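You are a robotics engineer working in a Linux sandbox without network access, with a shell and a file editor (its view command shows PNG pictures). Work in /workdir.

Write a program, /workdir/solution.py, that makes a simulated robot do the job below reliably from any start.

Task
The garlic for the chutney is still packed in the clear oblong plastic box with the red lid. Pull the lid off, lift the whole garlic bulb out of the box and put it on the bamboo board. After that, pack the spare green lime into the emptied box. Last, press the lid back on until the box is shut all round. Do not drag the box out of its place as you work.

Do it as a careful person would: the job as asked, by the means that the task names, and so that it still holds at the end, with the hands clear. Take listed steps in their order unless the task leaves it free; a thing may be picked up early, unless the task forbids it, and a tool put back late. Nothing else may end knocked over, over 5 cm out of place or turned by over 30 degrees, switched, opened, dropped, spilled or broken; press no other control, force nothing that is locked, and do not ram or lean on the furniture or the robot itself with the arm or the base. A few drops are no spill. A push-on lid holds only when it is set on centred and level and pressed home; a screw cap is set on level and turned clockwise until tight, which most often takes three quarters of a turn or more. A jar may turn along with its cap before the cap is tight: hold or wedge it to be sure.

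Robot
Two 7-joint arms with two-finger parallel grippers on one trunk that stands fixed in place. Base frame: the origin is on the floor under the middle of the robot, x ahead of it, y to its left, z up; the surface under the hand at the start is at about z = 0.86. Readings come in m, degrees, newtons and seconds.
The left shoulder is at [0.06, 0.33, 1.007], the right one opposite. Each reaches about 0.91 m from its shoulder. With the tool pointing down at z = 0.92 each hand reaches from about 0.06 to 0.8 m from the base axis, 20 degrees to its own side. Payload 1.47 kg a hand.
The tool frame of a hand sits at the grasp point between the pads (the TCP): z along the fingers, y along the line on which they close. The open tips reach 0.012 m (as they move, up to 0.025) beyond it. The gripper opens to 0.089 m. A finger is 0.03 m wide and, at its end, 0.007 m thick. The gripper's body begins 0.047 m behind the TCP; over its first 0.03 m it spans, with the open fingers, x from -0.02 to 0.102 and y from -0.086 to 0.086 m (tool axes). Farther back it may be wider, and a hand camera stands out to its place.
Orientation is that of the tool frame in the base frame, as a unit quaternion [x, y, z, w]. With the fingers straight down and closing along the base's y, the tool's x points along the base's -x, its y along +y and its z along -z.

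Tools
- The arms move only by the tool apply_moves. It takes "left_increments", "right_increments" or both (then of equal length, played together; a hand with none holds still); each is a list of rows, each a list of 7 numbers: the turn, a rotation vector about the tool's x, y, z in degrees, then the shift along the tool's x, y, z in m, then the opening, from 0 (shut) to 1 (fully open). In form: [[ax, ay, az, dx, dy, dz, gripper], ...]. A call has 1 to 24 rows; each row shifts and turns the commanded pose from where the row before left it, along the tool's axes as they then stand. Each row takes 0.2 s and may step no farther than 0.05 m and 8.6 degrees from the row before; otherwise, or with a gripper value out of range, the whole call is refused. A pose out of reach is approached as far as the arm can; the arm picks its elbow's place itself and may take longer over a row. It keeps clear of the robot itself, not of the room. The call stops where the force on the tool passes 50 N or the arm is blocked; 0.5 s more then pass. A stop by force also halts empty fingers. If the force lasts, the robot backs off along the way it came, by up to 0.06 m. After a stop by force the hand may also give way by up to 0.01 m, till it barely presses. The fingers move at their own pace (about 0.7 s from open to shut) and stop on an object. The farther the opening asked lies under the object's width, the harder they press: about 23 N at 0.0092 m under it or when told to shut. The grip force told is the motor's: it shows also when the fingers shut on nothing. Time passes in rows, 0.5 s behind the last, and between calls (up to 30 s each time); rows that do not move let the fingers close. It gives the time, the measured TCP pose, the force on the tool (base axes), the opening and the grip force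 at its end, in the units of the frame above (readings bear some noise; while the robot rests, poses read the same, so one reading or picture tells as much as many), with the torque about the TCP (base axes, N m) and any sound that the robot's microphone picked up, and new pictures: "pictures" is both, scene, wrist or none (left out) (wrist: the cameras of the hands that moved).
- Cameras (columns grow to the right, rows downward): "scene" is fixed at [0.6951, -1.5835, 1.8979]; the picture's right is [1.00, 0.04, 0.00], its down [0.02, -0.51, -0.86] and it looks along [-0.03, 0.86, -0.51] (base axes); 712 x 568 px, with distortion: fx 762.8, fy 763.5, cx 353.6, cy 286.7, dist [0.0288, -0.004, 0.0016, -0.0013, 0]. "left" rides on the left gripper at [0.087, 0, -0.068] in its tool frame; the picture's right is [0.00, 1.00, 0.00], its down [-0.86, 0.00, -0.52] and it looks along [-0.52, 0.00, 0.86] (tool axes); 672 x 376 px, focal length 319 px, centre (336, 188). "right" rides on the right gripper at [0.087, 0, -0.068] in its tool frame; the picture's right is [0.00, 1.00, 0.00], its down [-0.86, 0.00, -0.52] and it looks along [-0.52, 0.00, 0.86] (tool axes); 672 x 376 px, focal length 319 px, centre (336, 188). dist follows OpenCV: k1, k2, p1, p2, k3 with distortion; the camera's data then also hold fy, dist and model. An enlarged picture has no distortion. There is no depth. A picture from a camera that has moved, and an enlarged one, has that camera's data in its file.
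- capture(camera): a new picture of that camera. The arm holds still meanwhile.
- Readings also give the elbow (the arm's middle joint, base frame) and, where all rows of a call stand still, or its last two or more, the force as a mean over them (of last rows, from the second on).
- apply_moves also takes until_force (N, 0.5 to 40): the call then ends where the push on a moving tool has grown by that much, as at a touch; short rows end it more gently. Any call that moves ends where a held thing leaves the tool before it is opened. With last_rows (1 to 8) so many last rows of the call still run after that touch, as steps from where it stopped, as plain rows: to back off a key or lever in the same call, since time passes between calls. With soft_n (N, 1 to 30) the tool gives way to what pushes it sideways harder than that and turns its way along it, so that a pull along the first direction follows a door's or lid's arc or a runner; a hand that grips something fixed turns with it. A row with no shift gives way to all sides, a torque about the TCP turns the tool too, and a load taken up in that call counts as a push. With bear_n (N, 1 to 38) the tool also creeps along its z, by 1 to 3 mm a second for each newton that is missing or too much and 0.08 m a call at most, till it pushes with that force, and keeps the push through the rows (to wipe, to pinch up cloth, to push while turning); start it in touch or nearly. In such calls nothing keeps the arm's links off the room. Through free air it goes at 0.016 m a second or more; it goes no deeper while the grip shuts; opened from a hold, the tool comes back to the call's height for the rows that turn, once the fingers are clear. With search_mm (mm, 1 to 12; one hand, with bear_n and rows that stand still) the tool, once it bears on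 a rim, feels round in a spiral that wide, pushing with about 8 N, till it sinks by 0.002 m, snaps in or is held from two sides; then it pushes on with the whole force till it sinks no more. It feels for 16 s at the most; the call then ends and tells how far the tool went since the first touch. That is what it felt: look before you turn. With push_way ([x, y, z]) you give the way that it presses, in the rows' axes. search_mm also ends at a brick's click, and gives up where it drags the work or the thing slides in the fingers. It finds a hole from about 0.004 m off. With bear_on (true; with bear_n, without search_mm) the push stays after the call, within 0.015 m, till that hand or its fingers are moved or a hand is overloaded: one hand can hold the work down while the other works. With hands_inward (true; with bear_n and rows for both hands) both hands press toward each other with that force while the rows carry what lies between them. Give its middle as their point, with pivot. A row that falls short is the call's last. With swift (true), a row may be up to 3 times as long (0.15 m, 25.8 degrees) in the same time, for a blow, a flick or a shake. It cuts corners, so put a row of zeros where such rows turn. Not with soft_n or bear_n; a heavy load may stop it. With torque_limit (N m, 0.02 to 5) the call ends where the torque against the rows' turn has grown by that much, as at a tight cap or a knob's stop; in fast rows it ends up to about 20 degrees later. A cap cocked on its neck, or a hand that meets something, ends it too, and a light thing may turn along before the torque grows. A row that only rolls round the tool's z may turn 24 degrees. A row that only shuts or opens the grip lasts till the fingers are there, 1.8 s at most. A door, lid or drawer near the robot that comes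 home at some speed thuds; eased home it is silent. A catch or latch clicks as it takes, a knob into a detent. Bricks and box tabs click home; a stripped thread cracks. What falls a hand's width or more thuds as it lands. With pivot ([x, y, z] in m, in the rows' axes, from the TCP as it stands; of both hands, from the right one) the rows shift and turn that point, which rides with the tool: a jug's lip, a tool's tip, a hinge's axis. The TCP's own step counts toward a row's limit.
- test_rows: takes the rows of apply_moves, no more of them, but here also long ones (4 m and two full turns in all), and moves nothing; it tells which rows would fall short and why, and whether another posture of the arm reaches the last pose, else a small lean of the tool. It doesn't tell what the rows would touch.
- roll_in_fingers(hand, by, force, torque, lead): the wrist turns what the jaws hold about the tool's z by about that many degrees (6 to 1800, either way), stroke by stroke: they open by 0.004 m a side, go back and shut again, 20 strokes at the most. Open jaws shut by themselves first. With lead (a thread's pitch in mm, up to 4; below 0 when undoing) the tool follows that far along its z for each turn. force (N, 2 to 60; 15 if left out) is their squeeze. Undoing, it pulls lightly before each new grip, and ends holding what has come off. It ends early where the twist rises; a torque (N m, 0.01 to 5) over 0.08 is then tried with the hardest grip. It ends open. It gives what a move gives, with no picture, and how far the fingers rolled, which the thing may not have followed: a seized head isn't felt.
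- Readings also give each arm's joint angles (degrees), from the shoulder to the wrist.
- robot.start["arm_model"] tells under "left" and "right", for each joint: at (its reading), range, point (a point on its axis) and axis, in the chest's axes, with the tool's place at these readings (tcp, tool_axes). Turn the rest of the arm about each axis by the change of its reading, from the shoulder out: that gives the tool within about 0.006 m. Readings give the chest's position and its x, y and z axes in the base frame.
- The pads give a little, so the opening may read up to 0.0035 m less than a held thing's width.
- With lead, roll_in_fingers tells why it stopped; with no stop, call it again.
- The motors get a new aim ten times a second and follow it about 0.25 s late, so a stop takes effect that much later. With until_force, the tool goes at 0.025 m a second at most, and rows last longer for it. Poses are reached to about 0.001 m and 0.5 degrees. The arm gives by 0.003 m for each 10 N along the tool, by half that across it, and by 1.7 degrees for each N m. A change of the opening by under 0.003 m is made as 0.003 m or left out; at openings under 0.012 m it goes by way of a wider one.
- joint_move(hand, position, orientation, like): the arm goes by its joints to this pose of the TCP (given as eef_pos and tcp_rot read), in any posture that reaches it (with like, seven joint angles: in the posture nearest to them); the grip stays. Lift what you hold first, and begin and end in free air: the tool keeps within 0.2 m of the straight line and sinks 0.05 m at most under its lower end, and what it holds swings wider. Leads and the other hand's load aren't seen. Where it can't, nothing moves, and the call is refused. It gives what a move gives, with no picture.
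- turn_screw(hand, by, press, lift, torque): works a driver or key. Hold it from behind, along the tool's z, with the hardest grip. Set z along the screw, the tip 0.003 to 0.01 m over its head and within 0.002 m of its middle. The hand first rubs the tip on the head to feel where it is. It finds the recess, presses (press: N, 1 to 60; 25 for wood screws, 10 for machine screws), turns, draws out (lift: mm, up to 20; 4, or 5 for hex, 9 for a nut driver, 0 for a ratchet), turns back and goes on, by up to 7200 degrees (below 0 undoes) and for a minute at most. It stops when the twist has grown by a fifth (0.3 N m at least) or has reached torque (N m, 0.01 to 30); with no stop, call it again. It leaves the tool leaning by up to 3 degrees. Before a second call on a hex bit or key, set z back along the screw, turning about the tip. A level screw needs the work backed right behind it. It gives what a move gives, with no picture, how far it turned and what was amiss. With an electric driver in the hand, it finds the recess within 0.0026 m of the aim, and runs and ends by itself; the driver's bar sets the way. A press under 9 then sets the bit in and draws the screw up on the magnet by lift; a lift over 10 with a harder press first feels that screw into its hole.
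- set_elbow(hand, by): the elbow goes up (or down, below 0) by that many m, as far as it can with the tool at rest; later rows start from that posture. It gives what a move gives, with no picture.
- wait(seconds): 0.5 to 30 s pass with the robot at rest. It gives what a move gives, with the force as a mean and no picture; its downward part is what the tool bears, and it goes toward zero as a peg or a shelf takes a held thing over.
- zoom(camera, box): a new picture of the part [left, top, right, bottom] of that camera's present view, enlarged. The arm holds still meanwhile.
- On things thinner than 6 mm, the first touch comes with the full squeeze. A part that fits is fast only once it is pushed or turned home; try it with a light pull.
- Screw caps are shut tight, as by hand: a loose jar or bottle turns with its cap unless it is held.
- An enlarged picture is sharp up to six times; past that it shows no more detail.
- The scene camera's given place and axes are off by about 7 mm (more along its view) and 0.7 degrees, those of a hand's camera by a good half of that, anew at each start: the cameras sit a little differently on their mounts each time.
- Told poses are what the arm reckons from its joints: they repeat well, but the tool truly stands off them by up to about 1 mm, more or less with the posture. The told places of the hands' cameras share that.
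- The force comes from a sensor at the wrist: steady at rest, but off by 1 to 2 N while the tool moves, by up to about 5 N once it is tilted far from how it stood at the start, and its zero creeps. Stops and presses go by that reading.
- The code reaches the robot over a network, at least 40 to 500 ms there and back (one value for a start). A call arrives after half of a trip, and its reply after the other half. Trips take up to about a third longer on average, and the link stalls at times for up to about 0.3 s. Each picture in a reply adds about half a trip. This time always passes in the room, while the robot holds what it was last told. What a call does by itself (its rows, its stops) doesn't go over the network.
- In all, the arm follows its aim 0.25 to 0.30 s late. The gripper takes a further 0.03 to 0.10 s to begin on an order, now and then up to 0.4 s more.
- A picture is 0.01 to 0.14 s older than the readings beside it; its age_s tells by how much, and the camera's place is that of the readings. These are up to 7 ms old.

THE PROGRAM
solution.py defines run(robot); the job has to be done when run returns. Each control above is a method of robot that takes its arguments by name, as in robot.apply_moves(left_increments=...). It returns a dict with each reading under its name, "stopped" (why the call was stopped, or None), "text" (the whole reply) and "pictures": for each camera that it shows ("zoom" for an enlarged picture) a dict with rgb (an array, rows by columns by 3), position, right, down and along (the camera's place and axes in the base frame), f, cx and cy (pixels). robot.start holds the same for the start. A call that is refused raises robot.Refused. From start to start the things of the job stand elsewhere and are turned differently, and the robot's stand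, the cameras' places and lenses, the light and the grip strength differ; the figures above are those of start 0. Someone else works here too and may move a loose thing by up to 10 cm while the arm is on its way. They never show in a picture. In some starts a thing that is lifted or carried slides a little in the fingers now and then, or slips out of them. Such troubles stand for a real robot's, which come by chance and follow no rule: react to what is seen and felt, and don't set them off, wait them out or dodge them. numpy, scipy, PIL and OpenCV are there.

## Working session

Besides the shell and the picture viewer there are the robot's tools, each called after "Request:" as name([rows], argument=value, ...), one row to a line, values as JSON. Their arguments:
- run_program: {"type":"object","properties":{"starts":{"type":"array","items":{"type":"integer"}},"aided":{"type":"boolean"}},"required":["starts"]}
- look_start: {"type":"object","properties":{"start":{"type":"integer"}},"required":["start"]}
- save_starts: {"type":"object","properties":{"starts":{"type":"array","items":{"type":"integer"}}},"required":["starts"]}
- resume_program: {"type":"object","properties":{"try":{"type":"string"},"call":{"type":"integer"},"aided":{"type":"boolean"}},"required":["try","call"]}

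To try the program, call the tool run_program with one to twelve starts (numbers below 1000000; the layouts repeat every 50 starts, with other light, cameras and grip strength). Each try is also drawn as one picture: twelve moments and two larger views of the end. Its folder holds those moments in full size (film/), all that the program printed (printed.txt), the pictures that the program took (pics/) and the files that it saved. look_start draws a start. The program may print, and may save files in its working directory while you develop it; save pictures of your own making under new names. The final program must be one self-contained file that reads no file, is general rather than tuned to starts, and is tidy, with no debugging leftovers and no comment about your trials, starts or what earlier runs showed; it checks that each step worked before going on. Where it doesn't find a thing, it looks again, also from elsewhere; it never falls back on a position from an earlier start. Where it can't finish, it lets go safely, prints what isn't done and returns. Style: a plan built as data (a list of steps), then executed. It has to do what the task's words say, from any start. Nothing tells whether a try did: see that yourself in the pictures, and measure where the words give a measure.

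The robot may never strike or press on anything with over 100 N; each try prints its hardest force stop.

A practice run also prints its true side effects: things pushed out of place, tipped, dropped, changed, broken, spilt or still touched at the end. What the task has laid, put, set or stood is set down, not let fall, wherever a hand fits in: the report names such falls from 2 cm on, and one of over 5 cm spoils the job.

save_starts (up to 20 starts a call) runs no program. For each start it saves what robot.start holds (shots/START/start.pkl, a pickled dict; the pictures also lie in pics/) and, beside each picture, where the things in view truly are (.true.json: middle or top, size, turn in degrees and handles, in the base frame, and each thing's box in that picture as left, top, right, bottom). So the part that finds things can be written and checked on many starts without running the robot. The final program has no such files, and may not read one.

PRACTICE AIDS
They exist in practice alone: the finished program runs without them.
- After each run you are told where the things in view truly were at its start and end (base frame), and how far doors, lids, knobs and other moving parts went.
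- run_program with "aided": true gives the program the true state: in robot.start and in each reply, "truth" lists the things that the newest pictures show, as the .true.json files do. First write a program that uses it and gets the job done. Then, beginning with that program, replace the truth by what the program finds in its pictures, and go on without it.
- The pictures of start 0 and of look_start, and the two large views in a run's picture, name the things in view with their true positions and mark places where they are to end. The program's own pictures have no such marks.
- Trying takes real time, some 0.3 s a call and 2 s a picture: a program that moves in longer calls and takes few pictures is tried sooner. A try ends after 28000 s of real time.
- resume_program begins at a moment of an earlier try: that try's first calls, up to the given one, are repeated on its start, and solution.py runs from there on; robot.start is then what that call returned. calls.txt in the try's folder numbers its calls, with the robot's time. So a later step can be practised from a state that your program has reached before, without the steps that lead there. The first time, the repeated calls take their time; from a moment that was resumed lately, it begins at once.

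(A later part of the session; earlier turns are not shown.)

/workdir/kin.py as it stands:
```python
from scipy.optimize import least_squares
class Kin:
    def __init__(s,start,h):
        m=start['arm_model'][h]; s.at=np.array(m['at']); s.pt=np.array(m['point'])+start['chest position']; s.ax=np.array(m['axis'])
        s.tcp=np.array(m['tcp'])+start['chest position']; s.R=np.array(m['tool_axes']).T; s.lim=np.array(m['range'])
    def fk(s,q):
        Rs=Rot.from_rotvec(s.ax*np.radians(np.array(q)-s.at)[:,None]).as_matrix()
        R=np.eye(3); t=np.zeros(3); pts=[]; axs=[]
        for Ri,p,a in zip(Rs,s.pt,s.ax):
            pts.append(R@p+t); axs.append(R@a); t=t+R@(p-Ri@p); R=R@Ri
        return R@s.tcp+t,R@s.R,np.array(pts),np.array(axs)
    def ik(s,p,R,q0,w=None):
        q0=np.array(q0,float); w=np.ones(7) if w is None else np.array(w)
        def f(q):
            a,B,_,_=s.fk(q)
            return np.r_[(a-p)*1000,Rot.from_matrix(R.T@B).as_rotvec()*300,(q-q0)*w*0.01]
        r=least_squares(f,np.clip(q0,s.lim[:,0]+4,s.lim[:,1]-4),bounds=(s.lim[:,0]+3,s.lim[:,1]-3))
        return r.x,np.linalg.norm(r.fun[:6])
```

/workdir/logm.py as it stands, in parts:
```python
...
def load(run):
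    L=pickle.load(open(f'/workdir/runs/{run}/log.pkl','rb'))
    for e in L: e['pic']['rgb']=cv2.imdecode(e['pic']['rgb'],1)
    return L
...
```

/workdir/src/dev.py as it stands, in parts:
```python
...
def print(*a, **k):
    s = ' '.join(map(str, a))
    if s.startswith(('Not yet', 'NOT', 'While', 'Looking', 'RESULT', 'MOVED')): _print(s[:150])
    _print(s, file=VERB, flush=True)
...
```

View /workdir/m.png

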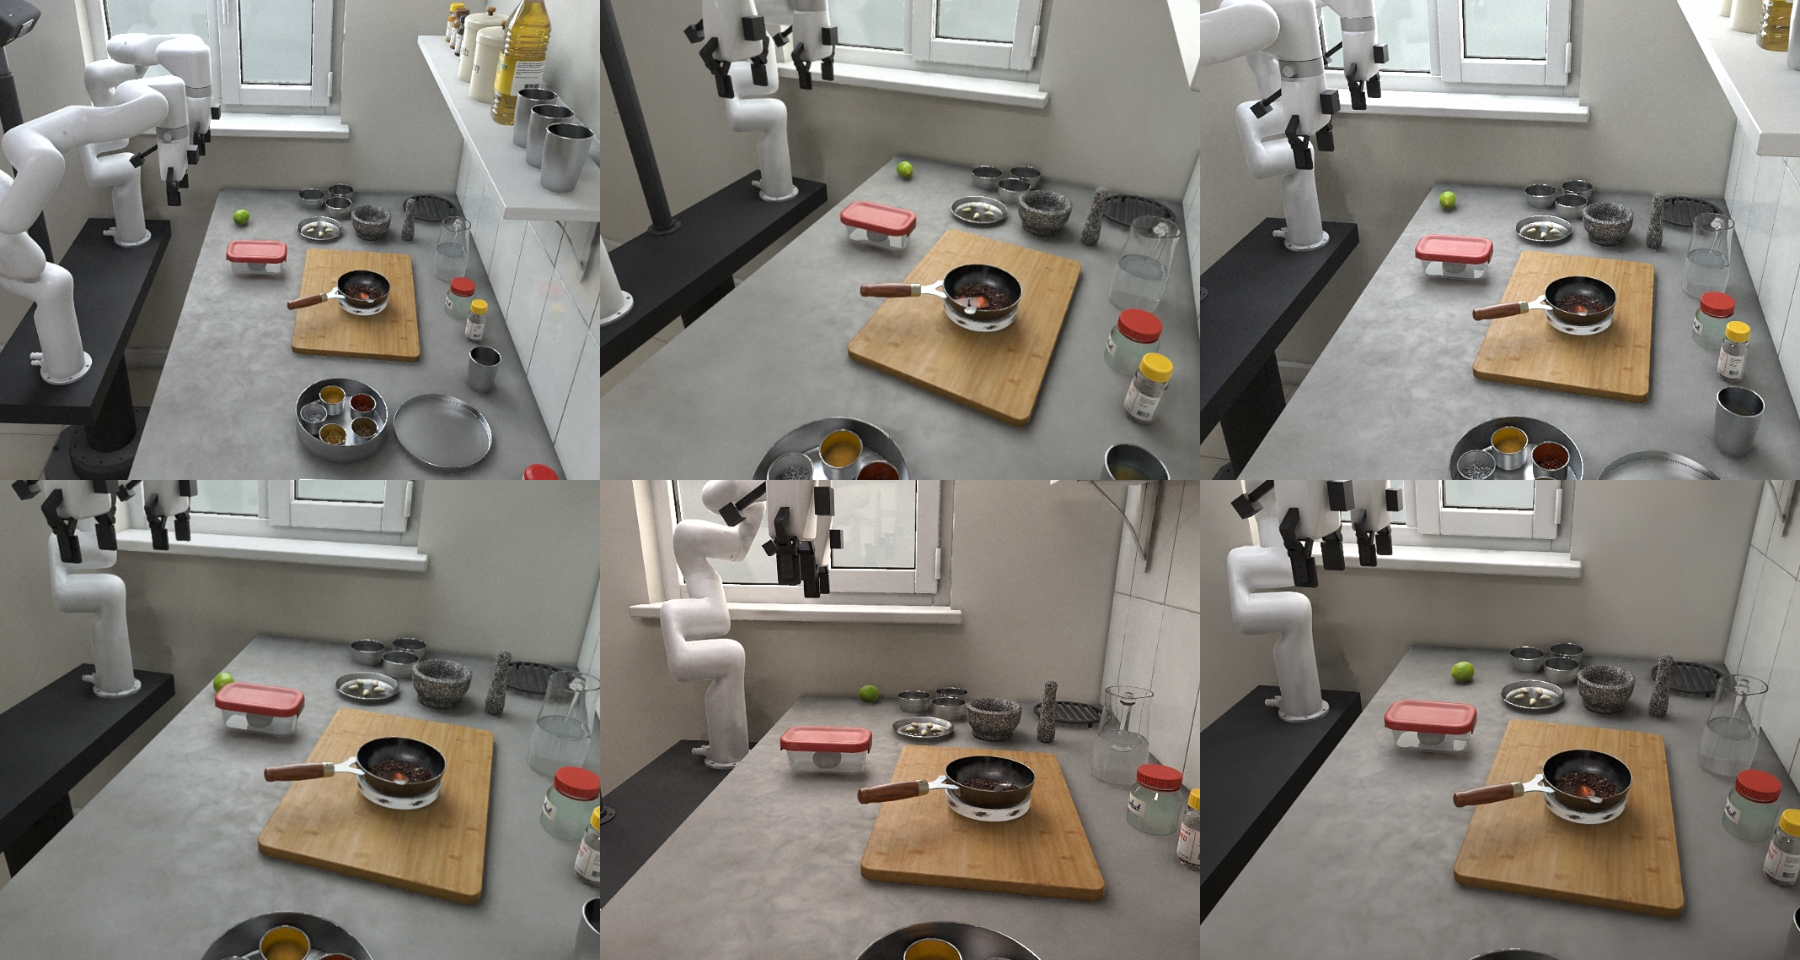

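```bash
cd /workdir && python - <<'E'
import cv2,numpy as np,pickle,json
res=[]
for s in range(30):
    d=pickle.load(open(f'shots/{s}/start.pkl','rb')); p=d['pictures']['scene']
    t={x['name']:x for x in json.load(open(f'shots/{s}/pics/000_scene.true.json'))['things'] if 'centre' in x}
    b=np.array(t['food box']['centre'])
    P=np.array([b[0]-0.2,b[1]+0.5,1.5])-p['position']
    u=p['cx']+p['f']*(P@p['right'])/(P@p['along']); v=p['cy']+p['f']*(P@p['down'])/(P@p['along'])
    res.append((v,u,s))
res.sort(reverse=True); print(np.round(res[:8]))
ims=[]
for v,u,s in res[:4]:
    i=cv2.imread(f'shots/{s}/pics/000_scene.png')
    x0=int(max(0,u-150)); ims.append(cv2.resize(i[:200,x0:x0+300],None,fx=3,fy=3,interpolation=cv2.INTER_CUBIC)); print(s,x0)
cv2.imwrite('m.png',np.vstack([np.hstack(ims[:2]),np.hstack(ims[2:])]))
E
```

```text
[[ 37.  50.   2.]
 [ 23. 164.  23.]
 [ 23. 163.  21.]
 [ 22.  14.  16.]
 [ 14. 184.  20.]
 [ 12.   7.  29.]
 [  9. 255.  28.]
 [  8. 242.   0.]]
2 0
23 13
21 12
16 0
```

View /workdir/m.png

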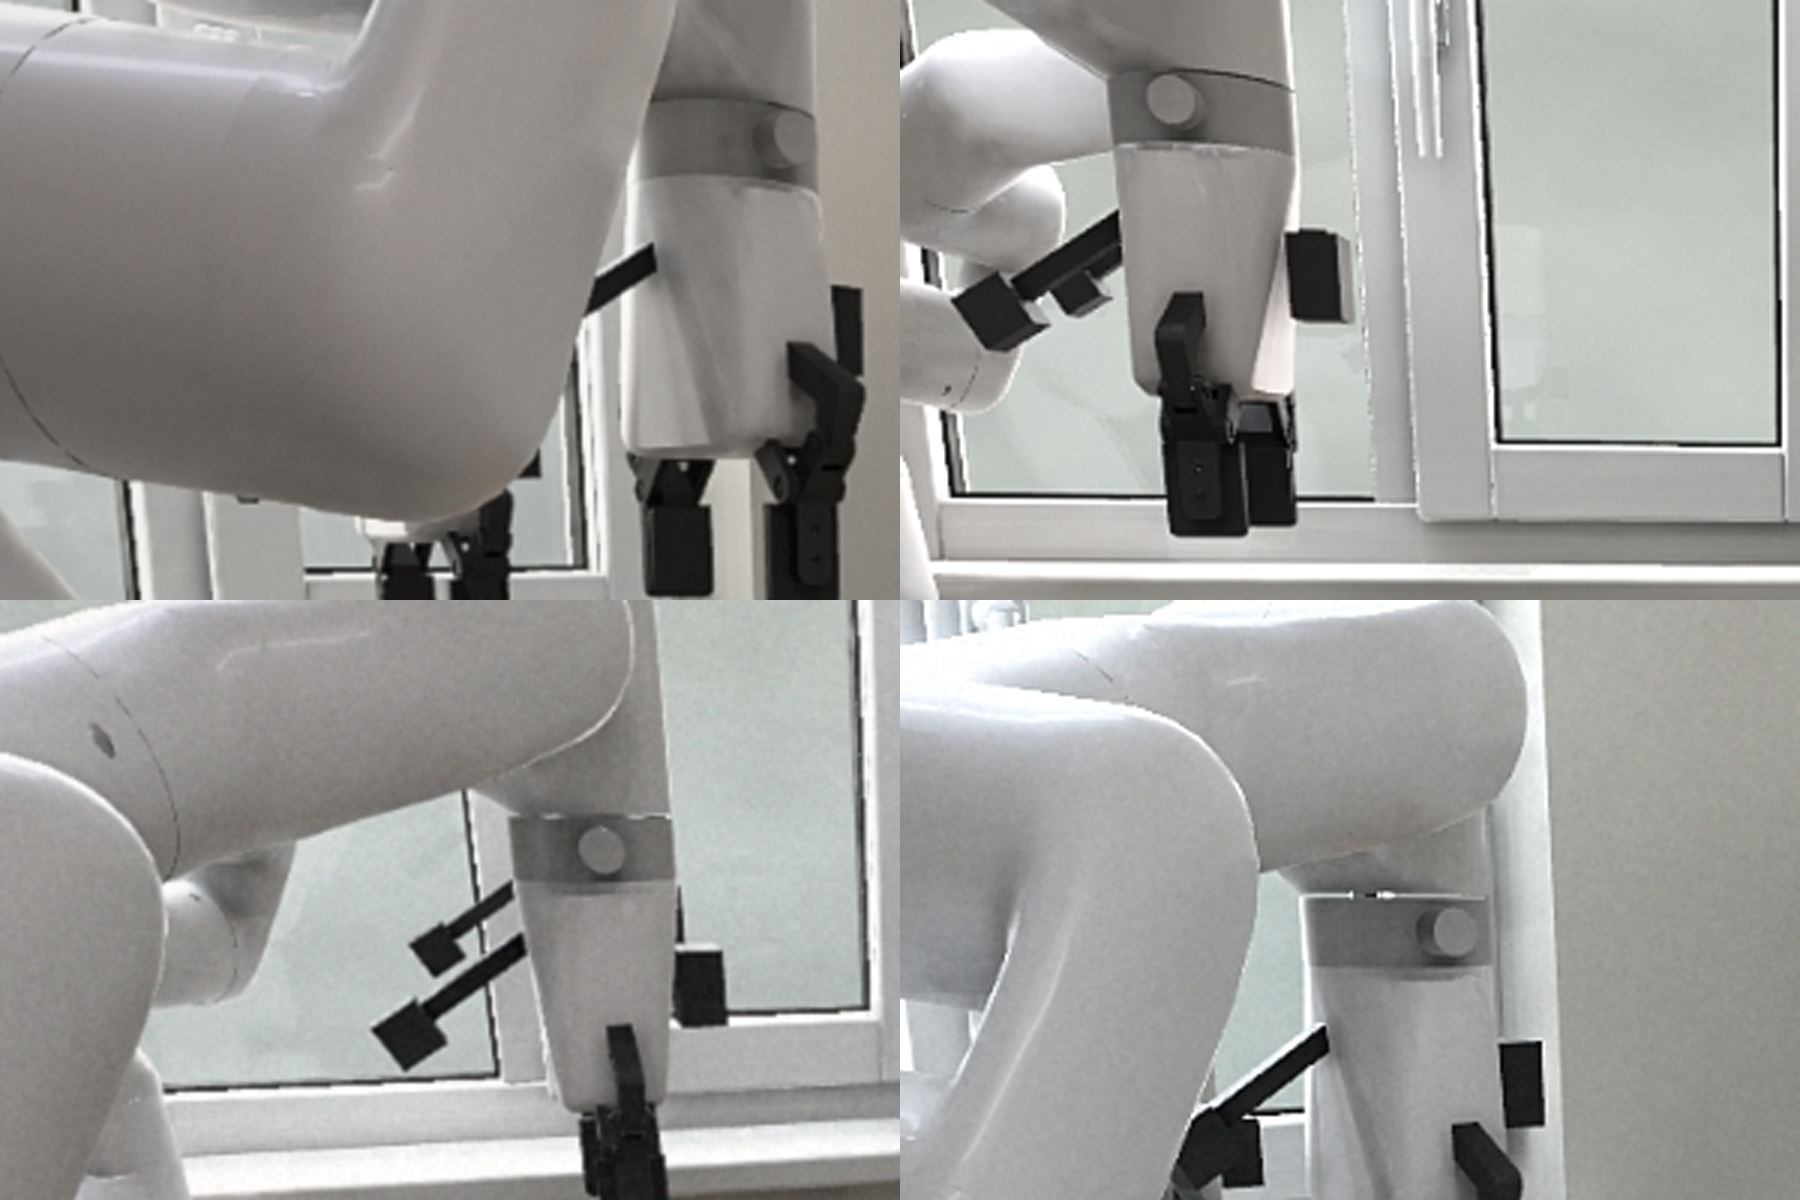

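```bash
cd /workdir && python - <<'E'
import cv2,numpy as np,pickle,json
ims=[]
for s in (0,20,28,23):
    d=pickle.load(open(f'shots/{s}/start.pkl','rb')); p=d['pictures']['scene']
    t={x['name']:x for x in json.load(open(f'shots/{s}/pics/000_scene.true.json'))['things'] if 'centre' in x}
    b=np.array(t['food box']['centre'])
    P=np.array([b[0]-0.14,b[1]+0.48,1.45])-p['position']
    u=p['cx']+p['f']*(P@p['right'])/(P@p['along']); v=p['cy']+p['f']*(P@p['down'])/(P@p['along'])
    i=cv2.imread(f'shots/{s}/pics/000_scene.png')
    x0=int(max(0,u-75)); ims.append(cv2.resize(i[:100,x0:x0+150],None,fx=5,fy=5,interpolation=cv2.INTER_CUBIC)); print(s,x0,p['position'],b)
cv2.imwrite('m.png',np.vstack([np.hstack(ims[:2]),np.hstack(ims[2:])]))
d=pickle.load(open(f'shots/12/start.pkl','rb'))
print(d['arm_model']['left']); print(d['chest position'])
L=pickle.load(open('runs/018_start12/log.pkl','rb'))
for l in L[3:16]: print(l['n'],l['tag'],l['read']['left_joint angles'],l['read']['left_elbow'],l['read']['left_eef_pos'])
E
```

```text
0 189 [ 0.6951 -1.5835  1.8979] [ 0.53 -0.02  0.89]
20 135 [ 0.7197 -1.0328  1.1964] [ 0.58 -0.02  0.89]
28 203 [ 0.8485 -1.3151  1.3505] [0.53 0.03 0.89]
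23 115 [ 0.5836 -0.9489  1.2125] [0.53 0.03 0.89]
{'at': [62.47, -19.61, -22.84, 92.84, -7.74, 105.24, -141.18], 'range': [[-175.0, 175.0], [-116.0, 118.0], [-175.0, 175.0], [-3.0, 181.0], [-175.0, 175.0], [-95.0, 178.0], [-175.0, 175.0]], 'point': [[0.06, 0.33, 0.0], [0.06, 0.33, 0.0], [0.0145, 0.4172, 0.276], [0.0537, 0.3862, 0.2922], [0.3022, 0.2, 0.4562], [0.3022, 0.2, 0.4562], [0.3614, 0.1524, 0.3591]], 'axis': [[0.0, 0.0, -1.0], [0.8867, 0.4623, 0.0], [0.1551, -0.2976, -0.942], [0.6482, 0.7502, -0.1303], [-0.7523, 0.6044, -0.2623], [0.6264, 0.7795, -0.0003], [0.0006, -0.0001, 1.0]], 'slides': [False, False, False, False, False, False, False], 'tcp': [0.3613, 0.1524, 0.2093], 'tool_axes': [[-1.0, -0.0005, 0.0006], [-0.0005, 1.0, 0.0001], [-0.0006, 0.0001, -1.0]]}
[-0.0001, -0.0001, 1.0071]
5 sight_lid/look_at/view/view [24.6, -28.6, -10.8, 117.6, -7.1, 82.2, -0.2] [-0.022, 0.3781, 1.2889] [0.4193, 0.2756, 1.1364]
7 survey/look_at/view/view [24.6, -28.6, -10.8, 117.6, -7.1, 82.2, -0.2] [-0.022, 0.3781, 1.2889] [0.4193, 0.2755, 1.1366]
9 survey/look_at/view/view [24.6, -28.6, -10.8, 117.6, -7.1, 82.2, -0.2] [-0.022, 0.3781, 1.2889] [0.4193, 0.2754, 1.1367]
13 sight_lid/look_at/view/view [28.9, 3.0, 15.1, 104.5, -24.3, 54.3, 55.3] [0.111, 0.2861, 1.2971] [0.5161, -0.02, 1.0714]
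15 survey/look_at/view/view [33.0, 39.3, 7.6, 49.9, -9.1, 93.2, 118.6] [0.2461, 0.201, 1.2011] [0.5791, -0.0343, 1.0361]
17 survey/look_at/view/view [10.8, 29.0, 30.0, 71.2, -10.8, 79.3, -41.0] [0.234, 0.2699, 1.2409] [0.5792, -0.0053, 1.0356]
21 sight_lid/look_at/view/view [22.1, -29.7, -10.3, 120.2, -7.4, 79.8, 13.2] [-0.0292, 0.376, 1.2869] [0.4215, 0.2861, 1.1278]
23 locate_lid/look_at/view/view [22.1, -29.7, -10.3, 120.2, -7.4, 79.8, 13.2] [-0.0292, 0.376, 1.2869] [0.4215, 0.2861, 1.1278]
25 free_spot/look_at/view/view [22.1, -29.7, -10.3, 120.2, -7.4, 79.8, 13.2] [-0.0292, 0.376, 1.2869] [0.4214, 0.286, 1.1277]
29 search/look_at/view/view [14.0, -10.8, -6.4, 130.5, -23.9, 16.8, 28.1] [0.0579, 0.337, 1.305] [0.6127, 0.2561, 1.0754]
31 search/look_at/view/view [26.3, -15.3, 9.4, 112.6, -7.2, 69.4, 38.0] [0.0319, 0.3341, 1.3031] [0.4425, 0.0845, 1.1147]
33 search/look_at/view/view [27.7, 1.3, 16.5, 100.9, -23.1, 59.0, 53.7] [0.1042, 0.29, 1.299] [0.5123, -0.0147, 1.1059]
35 search/look_at/view/view [24.1, 11.8, 9.8, 100.5, -45.7, 36.5, 63.9] [0.1571, 0.2772, 1.2833] [0.6443, 0.0165, 1.0759]
```

View /workdir/m.png

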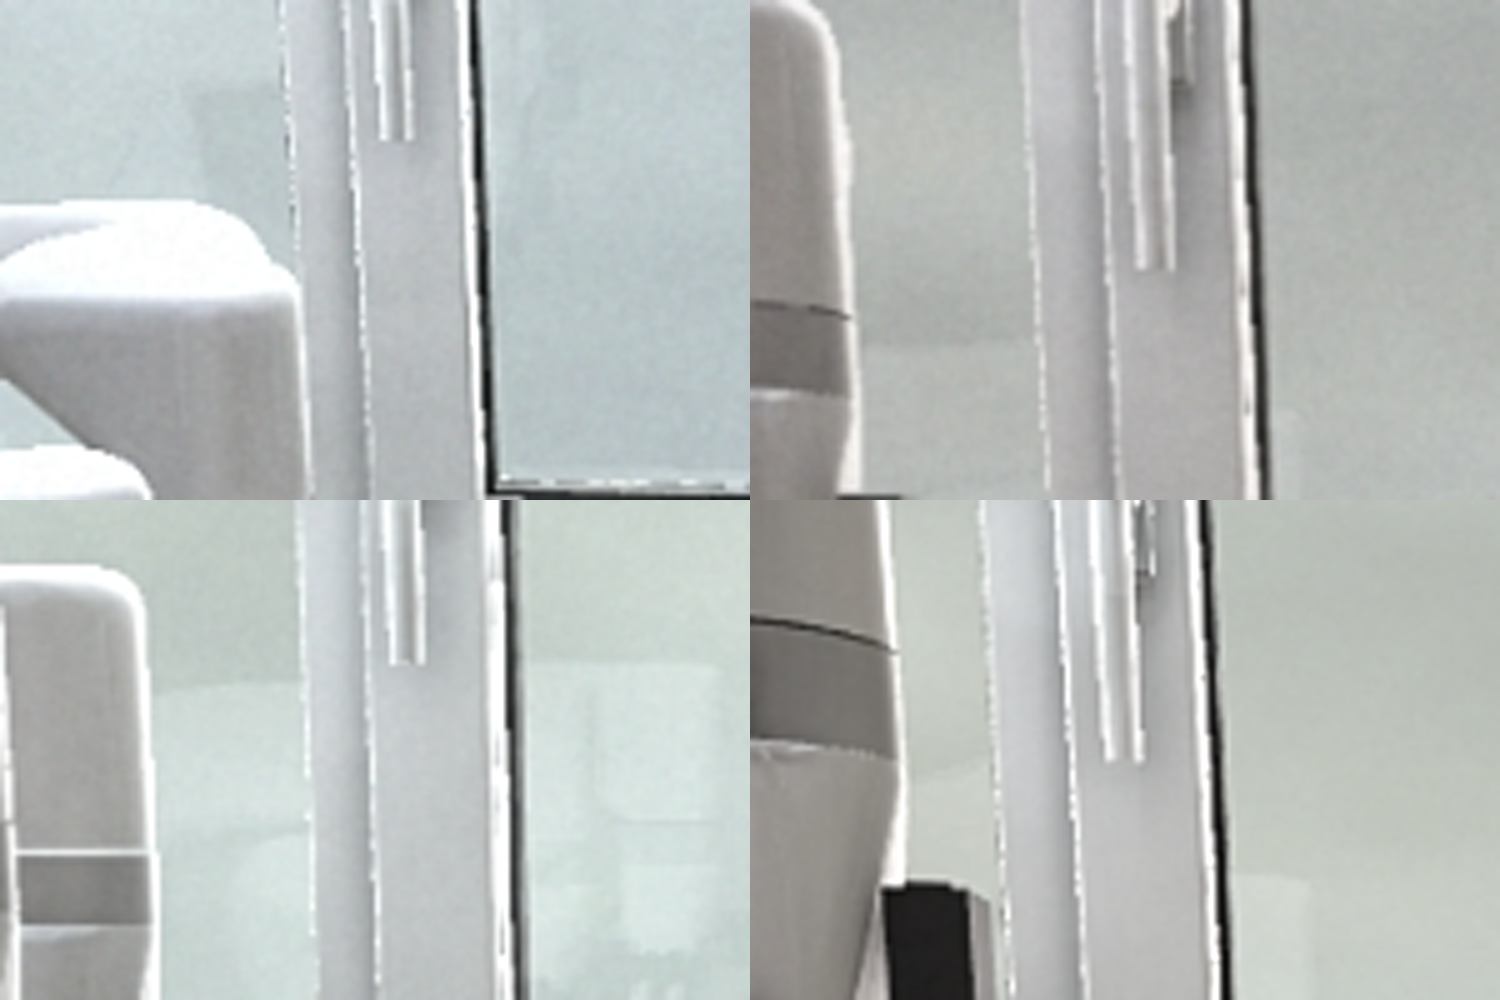

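```bash
cd /workdir && python - <<'E'
import cv2,numpy as np,pickle,json
from scipy.spatial.transform import Rotation as Rot
exec(open('kin.py').read())
A=np.zeros((3,3));B=np.zeros(3)
for s,(u,v) in {0:(268.4,28),20:(216,53.6),28:(284.4,32.6),23:(190,52.2)}.items():
    d=pickle.load(open(f'shots/{s}/start.pkl','rb')); p=d['pictures']['scene']
    t={x['name']:x for x in json.load(open(f'shots/{s}/pics/000_scene.true.json'))['things'] if 'centre' in x}
    b=np.array(t['food box']['centre'])*[1,1,0]
    K=np.array([[p['f'],0,p['cx']],[0,p.get('fy',p['f']),p['cy']],[0,0,1]])
    x,y=cv2.undistortPoints(np.array([[[u,v]]],float),K,np.array(p['dist'],float))[0,0]
    r=x*np.array(p['right'])+y*np.array(p['down'])+p['along']; r/=np.linalg.norm(r)
    o=p['position']-b; M=np.eye(3)-np.outer(r,r); A+=M;B+=M@o
    print(s,[ (o+r*(yy-o[1])/r[1]).round(3) for yy in (0.46,0.5)])
print(np.linalg.solve(A,B))
d=pickle.load(open('shots/12/start.pkl','rb')); k=Kin(d,'left')
for q in ([24.6, -28.6, -10.8, 117.6, -7.1, 82.2, -0.2],[22.1, -29.7, -10.3, 120.2, -7.4, 79.8, 13.2]):
    print(k.fk(q)[2].round(3)); print(k.fk(q)[3].round(2)[5])
L=pickle.load(open('runs/018_start0/log.pkl','rb'))
q=L[3]['read']['left_joint angles']; print(q); print(k.fk(q)[2].round(3)); print(k.fk(q)[3].round(2)[5])
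E
```

```text
0 [array([-0.127,  0.46 ,  1.457]), array([-0.133,  0.5  ,  1.448])]
20 [array([-0.124,  0.46 ,  1.409]), array([-0.131,  0.5  ,  1.414])]
28 [array([-0.12 ,  0.46 ,  1.443]), array([-0.13 ,  0.5  ,  1.445])]
23 [array([-0.138,  0.46 ,  1.43 ]), array([-0.143,  0.5  ,  1.436])]
[-0.14443262  0.55967474  1.43778434]
[[ 0.06   0.33   1.007]
 [ 0.06   0.33   1.007]
 [-0.068  0.388  1.264]
 [-0.022  0.378  1.289]
 [ 0.309  0.296  1.37 ]
 [ 0.309  0.296  1.37 ]
 [ 0.397  0.276  1.285]]
[0.26 0.97 0.03]
[[ 0.06   0.33   1.007]
 [ 0.06   0.33   1.007]
 [-0.075  0.384  1.262]
 [-0.029  0.376  1.287]
 [ 0.307  0.305  1.359]
 [ 0.307  0.305  1.359]
 [ 0.396  0.287  1.276]]
[0.23 0.97 0.04]
[21.5, -30.5, -10.1, 120.7, -7.3, 79.4, 13.2]
[[ 0.06   0.33   1.007]
 [ 0.06   0.33   1.007]
 [-0.078  0.384  1.26 ]
 [-0.034  0.377  1.286]
 [ 0.303  0.307  1.36 ]
 [ 0.303  0.307  1.36 ]
 [ 0.393  0.29   1.277]]
[0.22 0.97 0.04]
```

```bash
cd /workdir && python - <<'E'
import cv2,numpy as np,pickle,json
ims=[]
for s in (8,0,28,19):
    d=pickle.load(open(f'shots/{s}/start.pkl','rb')); p=d['pictures']['scene']
    t={x['name']:x for x in json.load(open(f'shots/{s}/pics/000_scene.true.json'))['things'] if 'centre' in x}
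    b=np.array(t['food box']['centre'])*[1,1,0]
    i=cv2.resize(cv2.imread(f'shots/{s}/pics/000_scene.png')[:260,:400],None,fx=2.2,fy=2.2,interpolation=cv2.INTER_CUBIC)
    def px(P):
        P=np.array(P)+b-p['position']
        return int(2.2*(p['cx']+p['f']*(P@p['right'])/(P@p['along']))), int(2.2*(p['cy']+p['f']*(P@p['down'])/(P@p['along'])))
    for x in np.arange(-0.8,0.3,0.1):
        for z in (1.1,1.2,1.3,1.4):
            cv2.circle(i,px([x,0.533,z]),2,(0,0,255),-1)
        cv2.putText(i,f'{x:.1f}',px([x,0.533,1.0]),0,0.45,(0,0,255),1)
    ims.append(i)
cv2.imwrite('m.png',np.vstack([np.hstack(ims[:2]),np.hstack(ims[2:])]))
E
```

```text
(no output)
```

View /workdir/m.png

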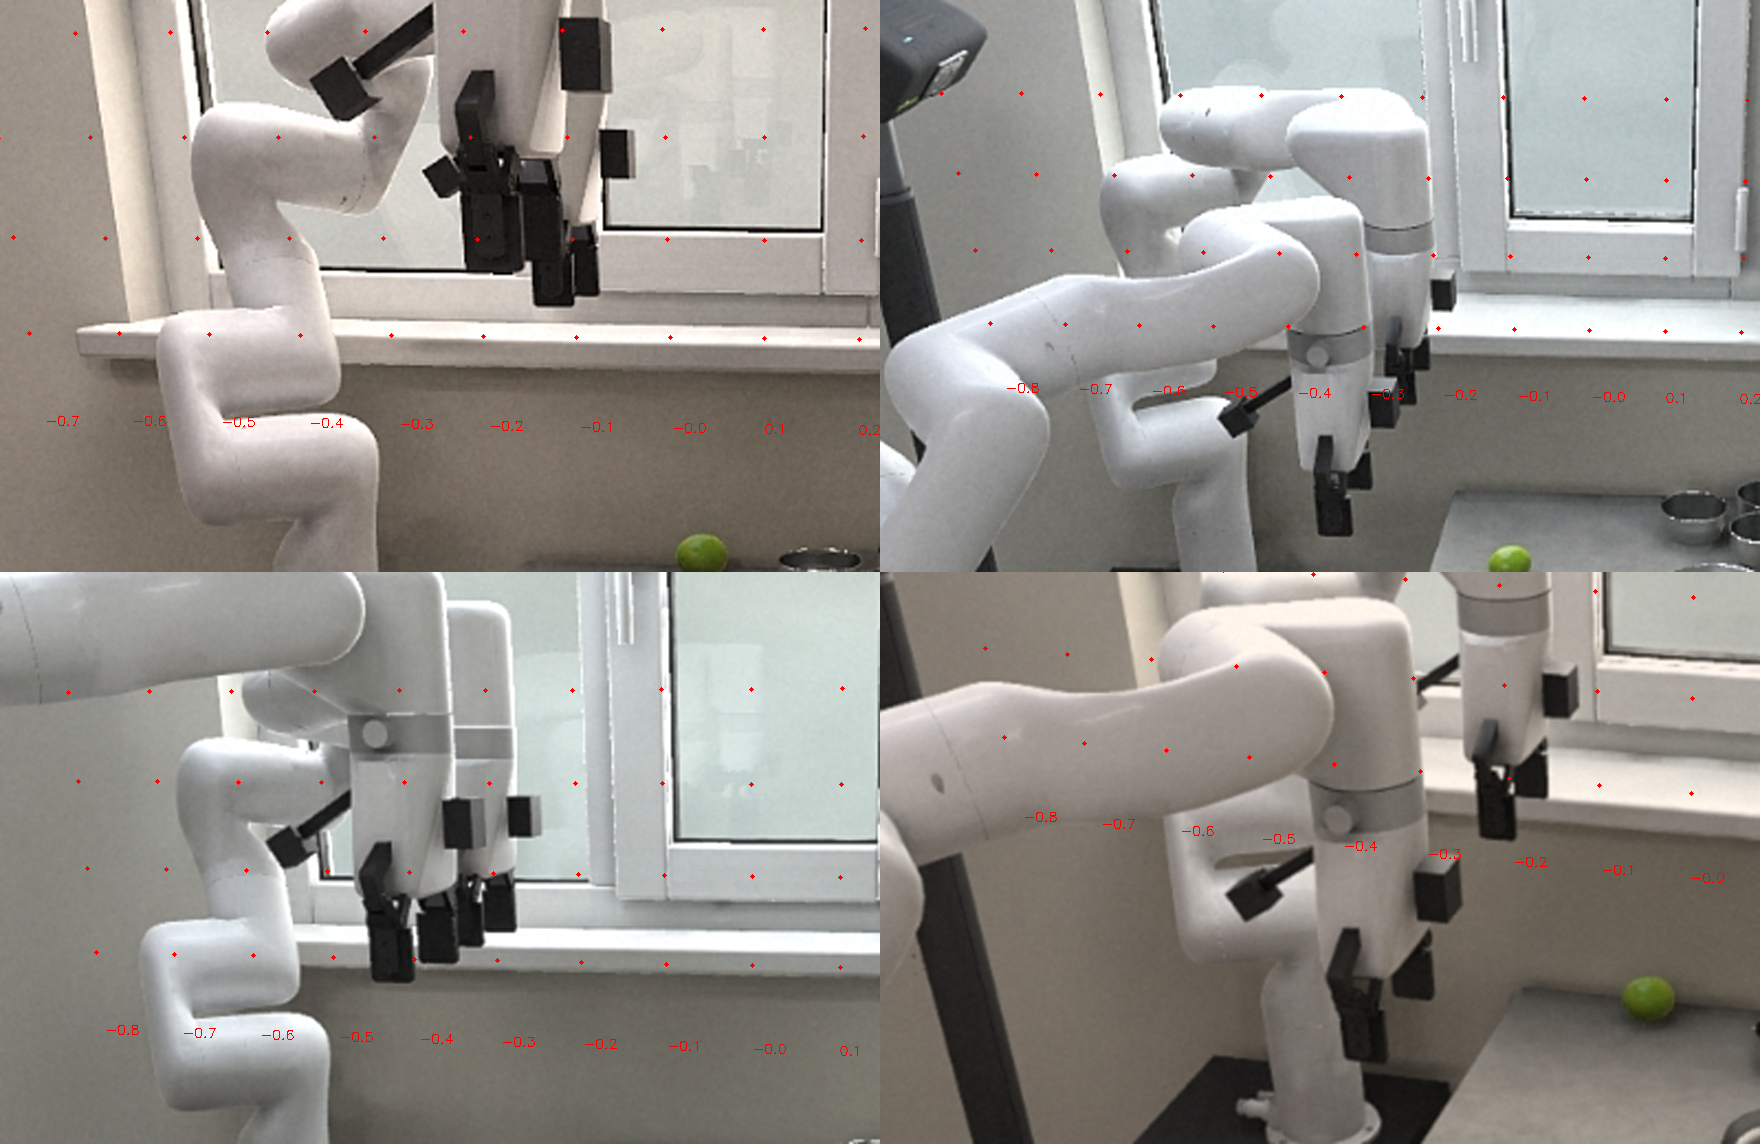

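```bash
cd /workdir && cat > elb.py <<'E'
import cv2,numpy as np,pickle,json,sys,glob
from scipy.spatial.transform import Rotation as Rot
exec(open('kin.py').read())
d=pickle.load(open('shots/12/start.pkl','rb')); k=Kin(d,'left')
np.set_printoptions(precision=3,suppress=True,linewidth=200)
for run in sys.argv[1:]:
    L=pickle.load(open(f'runs/{run}/log.pkl','rb')); last=None
    print(run)
    for l in L:
        q=l['read']['left_joint angles']
        if last is not None and np.abs(np.array(q)-last).max()<1: continue
        last=np.array(q)
        p,R,pts,ax=k.fk(q); S,E,W=pts[0],pts[3],pts[4]
        n=(W-S)/np.linalg.norm(W-S); up=np.array([0,0,1])-n*n[2]; up/=np.linalg.norm(up); out=np.cross(up,n)
        sw=np.degrees(np.arctan2((E-S)@out,(E-S)@up))
        tip=E+0.135*ax[3]*np.sign(ax[3][1])
        print(f"{l['n']:4d} {l['tag'][:28]:28s}",p,np.round(q).astype(int),'E',E,'sw',round(sw),'tip',tip)
E
python elb.py 018_start12 018_start8 018_start0
```

```text
018_start12
   0 start                        [0.361 0.152 1.217] [  62  -20  -23   93   -8  105 -141] E [0.054 0.386 1.299] sw 15 tip [0.141 0.487 1.282]
   5 sight_lid/look_at/view/view  [0.419 0.275 1.137] [ 25 -29 -11 118  -7  82   0] E [-0.022  0.378  1.289] sw 9 tip [0.013 0.508 1.277]
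  13 sight_lid/look_at/view/view  [ 0.516 -0.02   1.071] [ 29   3  15 104 -24  54  55] E [0.111 0.286 1.297] sw 1 tip [0.205 0.383 1.295]
  15 survey/look_at/view/view     [ 0.579 -0.035  1.036] [ 33  39   8  50  -9  93 119] E [0.246 0.201 1.201] sw 5 tip [0.33  0.306 1.19 ]
  17 survey/look_at/view/view     [ 0.58  -0.005  1.036] [ 11  29  30  71 -11  79 -41] E [0.234 0.27  1.241] sw 16 tip [0.313 0.374 1.209]
  21 sight_lid/look_at/view/view  [0.421 0.287 1.128] [ 22 -30 -10 120  -7  80  13] E [-0.029  0.376  1.287] sw 9 tip [0.001 0.507 1.275]
  29 search/look_at/view/view     [0.613 0.256 1.075] [ 14 -11  -6 130 -24  17  28] E [0.058 0.336 1.305] sw 1 tip [0.076 0.47  1.302]
  31 search/look_at/view/view     [0.443 0.084 1.115] [ 26 -15   9 113  -7  69  38] E [0.032 0.334 1.303] sw -4 tip [0.11  0.444 1.309]
  33 search/look_at/view/view     [ 0.512 -0.015  1.107] [ 28   1  16 101 -23  59  54] E [0.103 0.29  1.299] sw 0 tip [0.198 0.387 1.298]
  35 search/look_at/view/view     [0.645 0.017 1.077] [ 24  12  10 100 -46  36  64] E [0.157 0.277 1.283] sw 2 tip [0.232 0.389 1.279]
  38 search/look_at/view/view     [0.436 0.286 1.13 ] [ 18 -28  -6 120  -8  76  14] E [-0.028  0.364  1.289] sw 5 tip [0.    0.495 1.283]
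  48 search/look_at/view/view     [0.494 0.251 1.105] [ 18 -26  -4 128  -9  54  18] E [-0.016  0.358  1.293] sw 3 tip [0.016 0.489 1.289]
  51 open_box/hold_box/view/view  [ 0.438 -0.02   0.96 ] [ 58   0   2 138 -96  55 133] E [0.086 0.285 1.3  ] sw 0 tip [0.203 0.351 1.3  ]
  56 open_box/take_lid/view/view  [ 0.524 -0.019  0.886] [  54   18   -5  127 -110   49  144] E [0.145 0.219 1.27 ] sw -1 tip [0.248 0.306 1.273]
  72 sight_lid/look_at/view/view  [0.425 0.287 1.124] [ 17 -29  -5 121  -8  78  14] E [-0.031  0.362  1.289] sw 4 tip [-0.003  0.494  1.283]
  78 search/look_at/view/view     [0.645 0.009 1.071] [ 22  13  12 100 -46  37  64] E [0.163 0.275 1.281] sw 3 tip [0.239 0.387 1.275]
  80 search/look_at/view/view     [ 0.512 -0.021  1.101] [ 26   2  20 101 -24  59  54] E [0.108 0.288 1.298] sw 1 tip [0.203 0.383 1.296]
  82 unpack_garlic/take/view/view [ 0.579 -0.021  0.989] [ 27  32  11  70  -6  78 127] E [0.233 0.231 1.228] sw 6 tip [0.312 0.339 1.215]
  92 search/look_at/view/view     [0.645 0.01  1.071] [ 20  13  15 100 -48  37  64] E [0.163 0.278 1.281] sw 4 tip [0.239 0.389 1.274]
  94 search/look_at/view/view     [0.496 0.251 1.105] [ 13 -26   0 128  -7  53  16] E [-0.018  0.348  1.294] sw 0 tip [0.012 0.48  1.293]
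  96 pack_lime/take/view/view     [0.512 0.347 0.966] [-10   4  27 118 -42  76 124] E [0.131 0.319 1.296] sw 2 tip [0.17  0.448 1.291]
 102 pack_lime/aim_at_box/view/vi [ 0.58  -0.029  0.985] [ 11  38  38  67 -23  82 136] E [0.264 0.257 1.211] sw 25 tip [0.349 0.349 1.159]
 108 search/look_at/view/view     [ 0.513 -0.019  1.1  ] [ -3   3  49 101 -26  60  55] E [0.113 0.293 1.298] sw 3 tip [0.209 0.388 1.292]
 111 sight_lid/look_at/view/view  [0.42  0.29  1.129] [ 19 -30  -8 120  -6  80  12] E [-0.031  0.37   1.287] sw 7 tip [-0.004  0.502  1.278]
018_start8
   0 start                        [0.333 0.206 1.185] [  55  -32  -19  108  -10  103 -143] E [0.01  0.432 1.282] sw 21 tip [0.094 0.535 1.259]
   4 sight_lid/look_at/view/view  [0.42  0.29  1.131] [ 22 -30 -10 120  -7  80  13] E [-0.032  0.376  1.286] sw 9 tip [-0.002  0.507  1.275]
  12 sight_lid/look_at/view/view  [0.373 0.027 1.081] [ 29 -14  16 114  -2  74  45] E [0.035 0.327 1.304] sw -5 tip [0.13  0.423 1.312]
  14 survey/look_at/view/view     [0.375 0.015 1.034] [ 23  -5  23 110  -2  77 126] E [0.075 0.301 1.303] sw -2 tip [0.172 0.395 1.307]
  16 survey/look_at/view/view     [0.375 0.044 1.035] [ 43 -14  -2 121   3  68 -40] E [0.048 0.343 1.304] sw 1 tip [0.136 0.445 1.303]
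  20 sight_lid/look_at/view/view  [0.42  0.291 1.129] [ 22 -30 -10 120  -8  80  13] E [-0.032  0.377  1.286] sw 9 tip [-0.002  0.508  1.274]
  27 search/look_at/view/view     [0.383 0.297 1.109] [ 21 -34 -10 125  -7  84  13] E [-0.051  0.383  1.278] sw 11 tip [-0.021  0.514  1.264]
  30 open_box/hold_box/view/view  [0.24  0.029 0.961] [ 64 -23  31 157 -65  67 132] E [0.004 0.381 1.295] sw -12 tip [-0.128  0.386  1.269]
  35 open_box/take_lid/view/view  [0.323 0.03  0.886] [ 51  -4  26 155 -90  62 149] E [0.058 0.296 1.303] sw -2 tip [0.19  0.326 1.307]
  51 sight_lid/look_at/view/view  [0.42 0.29 1.13] [ 22 -30 -11 120  -8  80  13] E [-0.032  0.378  1.286] sw 9 tip [-0.002  0.509  1.273]
  57 search/look_at/view/view     [0.513 0.059 1.1  ] [ 26  -8  10 113 -18  54  44] E [0.065 0.317 1.304] sw -2 tip [0.144 0.426 1.308]
  59 search/look_at/view/view     [0.399 0.029 1.11 ] [ 30 -10  13 105  -3  79  43] E [0.056 0.318 1.304] sw -3 tip [0.147 0.418 1.31 ]
  61 unpack_garlic/take/view/view [0.383 0.029 0.989] [ 23  -6  19 120   2  66 131] E [0.068 0.308 1.304] sw -2 tip [0.158 0.408 1.309]
  71 search/look_at/view/view     [0.512 0.061 1.101] [ 18  -9  17 113 -16  53  43] E [0.059 0.314 1.304] sw -3 tip [0.136 0.424 1.31 ]
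  73 search/look_at/view/view     [0.382 0.3   1.108] [ 13 -34  -5 126  -4  83   9] E [-0.056  0.362  1.279] sw 5 tip [-0.035  0.496  1.272]
  75 pack_lime/take/view/view     [0.402 0.426 0.966] [-22 -23  27 145 -34  63 110] E [0.002 0.28  1.295] sw -12 tip [0.008 0.413 1.319]
  81 pack_lime/aim_at_box/view/vi [0.379 0.02  0.985] [ -2  -8  44 120   6  66 129] E [0.059 0.293 1.302] sw -6 tip [0.149 0.393 1.315]
  87 search/look_at/view/view     [0.399 0.031 1.109] [  7 -12  33 106   1  78  40] E [0.041 0.304 1.303] sw -9 tip [0.126 0.407 1.318]
  90 sight_lid/look_at/view/view  [0.421 0.29  1.13 ] [ 22 -30 -11 120  -8  80  13] E [-0.031  0.377  1.286] sw 9 tip [-0.001  0.508  1.274]
018_start0
   0 start                        [0.363 0.146 1.173] [  58  -22  -19  103   -7   98 -141] E [0.041 0.392 1.298] sw 13 tip [0.126 0.495 1.281]
   4 sight_lid/look_at/view/view  [0.419 0.29  1.13 ] [ 22 -30 -10 121  -7  79  13] E [-0.034  0.377  1.286] sw 9 tip [-0.004  0.508  1.274]
  12 sight_lid/look_at/view/view  [ 0.482 -0.021  1.073] [ 29   1  17 105 -19  60  53] E [0.1   0.291 1.299] sw 0 tip [0.196 0.385 1.299]
  14 survey/look_at/view/view     [ 0.527 -0.031  1.034] [ 32  27  10  70  -9  87 122] E [0.205 0.227 1.246] sw 5 tip [0.295 0.328 1.235]
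  16 survey/look_at/view/view     [ 0.527 -0.002  1.034] [ 13  18  26  86  -4  75 -42] E [0.186 0.278 1.272] sw 9 tip [0.268 0.384 1.254]
  20 sight_lid/look_at/view/view  [0.42 0.29 1.13] [ 22 -30 -10 120  -8  80  13] E [-0.031  0.377  1.286] sw 9 tip [-0.001  0.508  1.274]
  27 search/look_at/view/view     [0.467 0.25  1.108] [ 22 -28  -7 127 -10  62  18] E [-0.023  0.371  1.29 ] sw 5 tip [0.014 0.5   1.282]
  30 open_box/hold_box/view/view  [ 0.393 -0.019  0.96 ] [ 61  -4   6 142 -91  59 134] E [0.071 0.299 1.303] sw 0 tip [0.195 0.351 1.304]
  35 open_box/take_lid/view/view  [ 0.474 -0.019  0.887] [  54   13    2  134 -107   54  145] E [0.127 0.234 1.281] sw 0 tip [0.239 0.309 1.28 ]
  51 sight_lid/look_at/view/view  [0.42 0.29 1.13] [ 22 -30 -11 120  -8  80  13] E [-0.031  0.378  1.286] sw 10 tip [-0.001  0.509  1.274]
  57 search/look_at/view/view     [0.604 0.011 1.074] [ 25   7  12 106 -43  39  64] E [0.133 0.284 1.292] sw 2 tip [0.214 0.393 1.289]
  59 search/look_at/view/view     [ 0.484 -0.019  1.105] [ 28   1  18 100 -19  65  52] E [0.1   0.29  1.299] sw 0 tip [0.197 0.384 1.299]
  61 unpack_garlic/take/view/view [ 0.532 -0.02   0.989] [ 29  23  10  84  -4  74 130] E [0.197 0.244 1.257] sw 4 tip [0.28  0.35  1.248]
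  71 search/look_at/view/view     [0.603 0.011 1.075] [ 22   6  14 106 -43  38  63] E [0.132 0.287 1.293] sw 2 tip [0.212 0.395 1.289]
  73 search/look_at/view/view     [0.468 0.253 1.109] [ 17 -28  -3 126  -7  62  16] E [-0.025  0.359  1.291] sw 2 tip [0.007 0.49  1.287]
  75 pack_lime/take/view/view     [0.456 0.246 0.99 ] [  2 -13   9 127   2  66 100] E [0.043 0.322 1.304] sw -3 tip [0.069 0.455 1.309]
  81 pack_lime/aim_at_box/view/vi [ 0.53  -0.028  0.986] [ 21  25  22  83  -9  74 133] E [0.21  0.253 1.252] sw 10 tip [0.296 0.354 1.231]
  87 search/look_at/view/view     [ 0.483 -0.018  1.106] [ 19   0  27 101 -18  64  51] E [0.096 0.293 1.3  ] sw 0 tip [0.192 0.387 1.3  ]
  90 sight_lid/look_at/view/view  [0.42 0.29 1.13] [ 22 -30 -10 120  -8  80  13] E [-0.033  0.378  1.286] sw 9 tip [-0.003  0.509  1.273]
```

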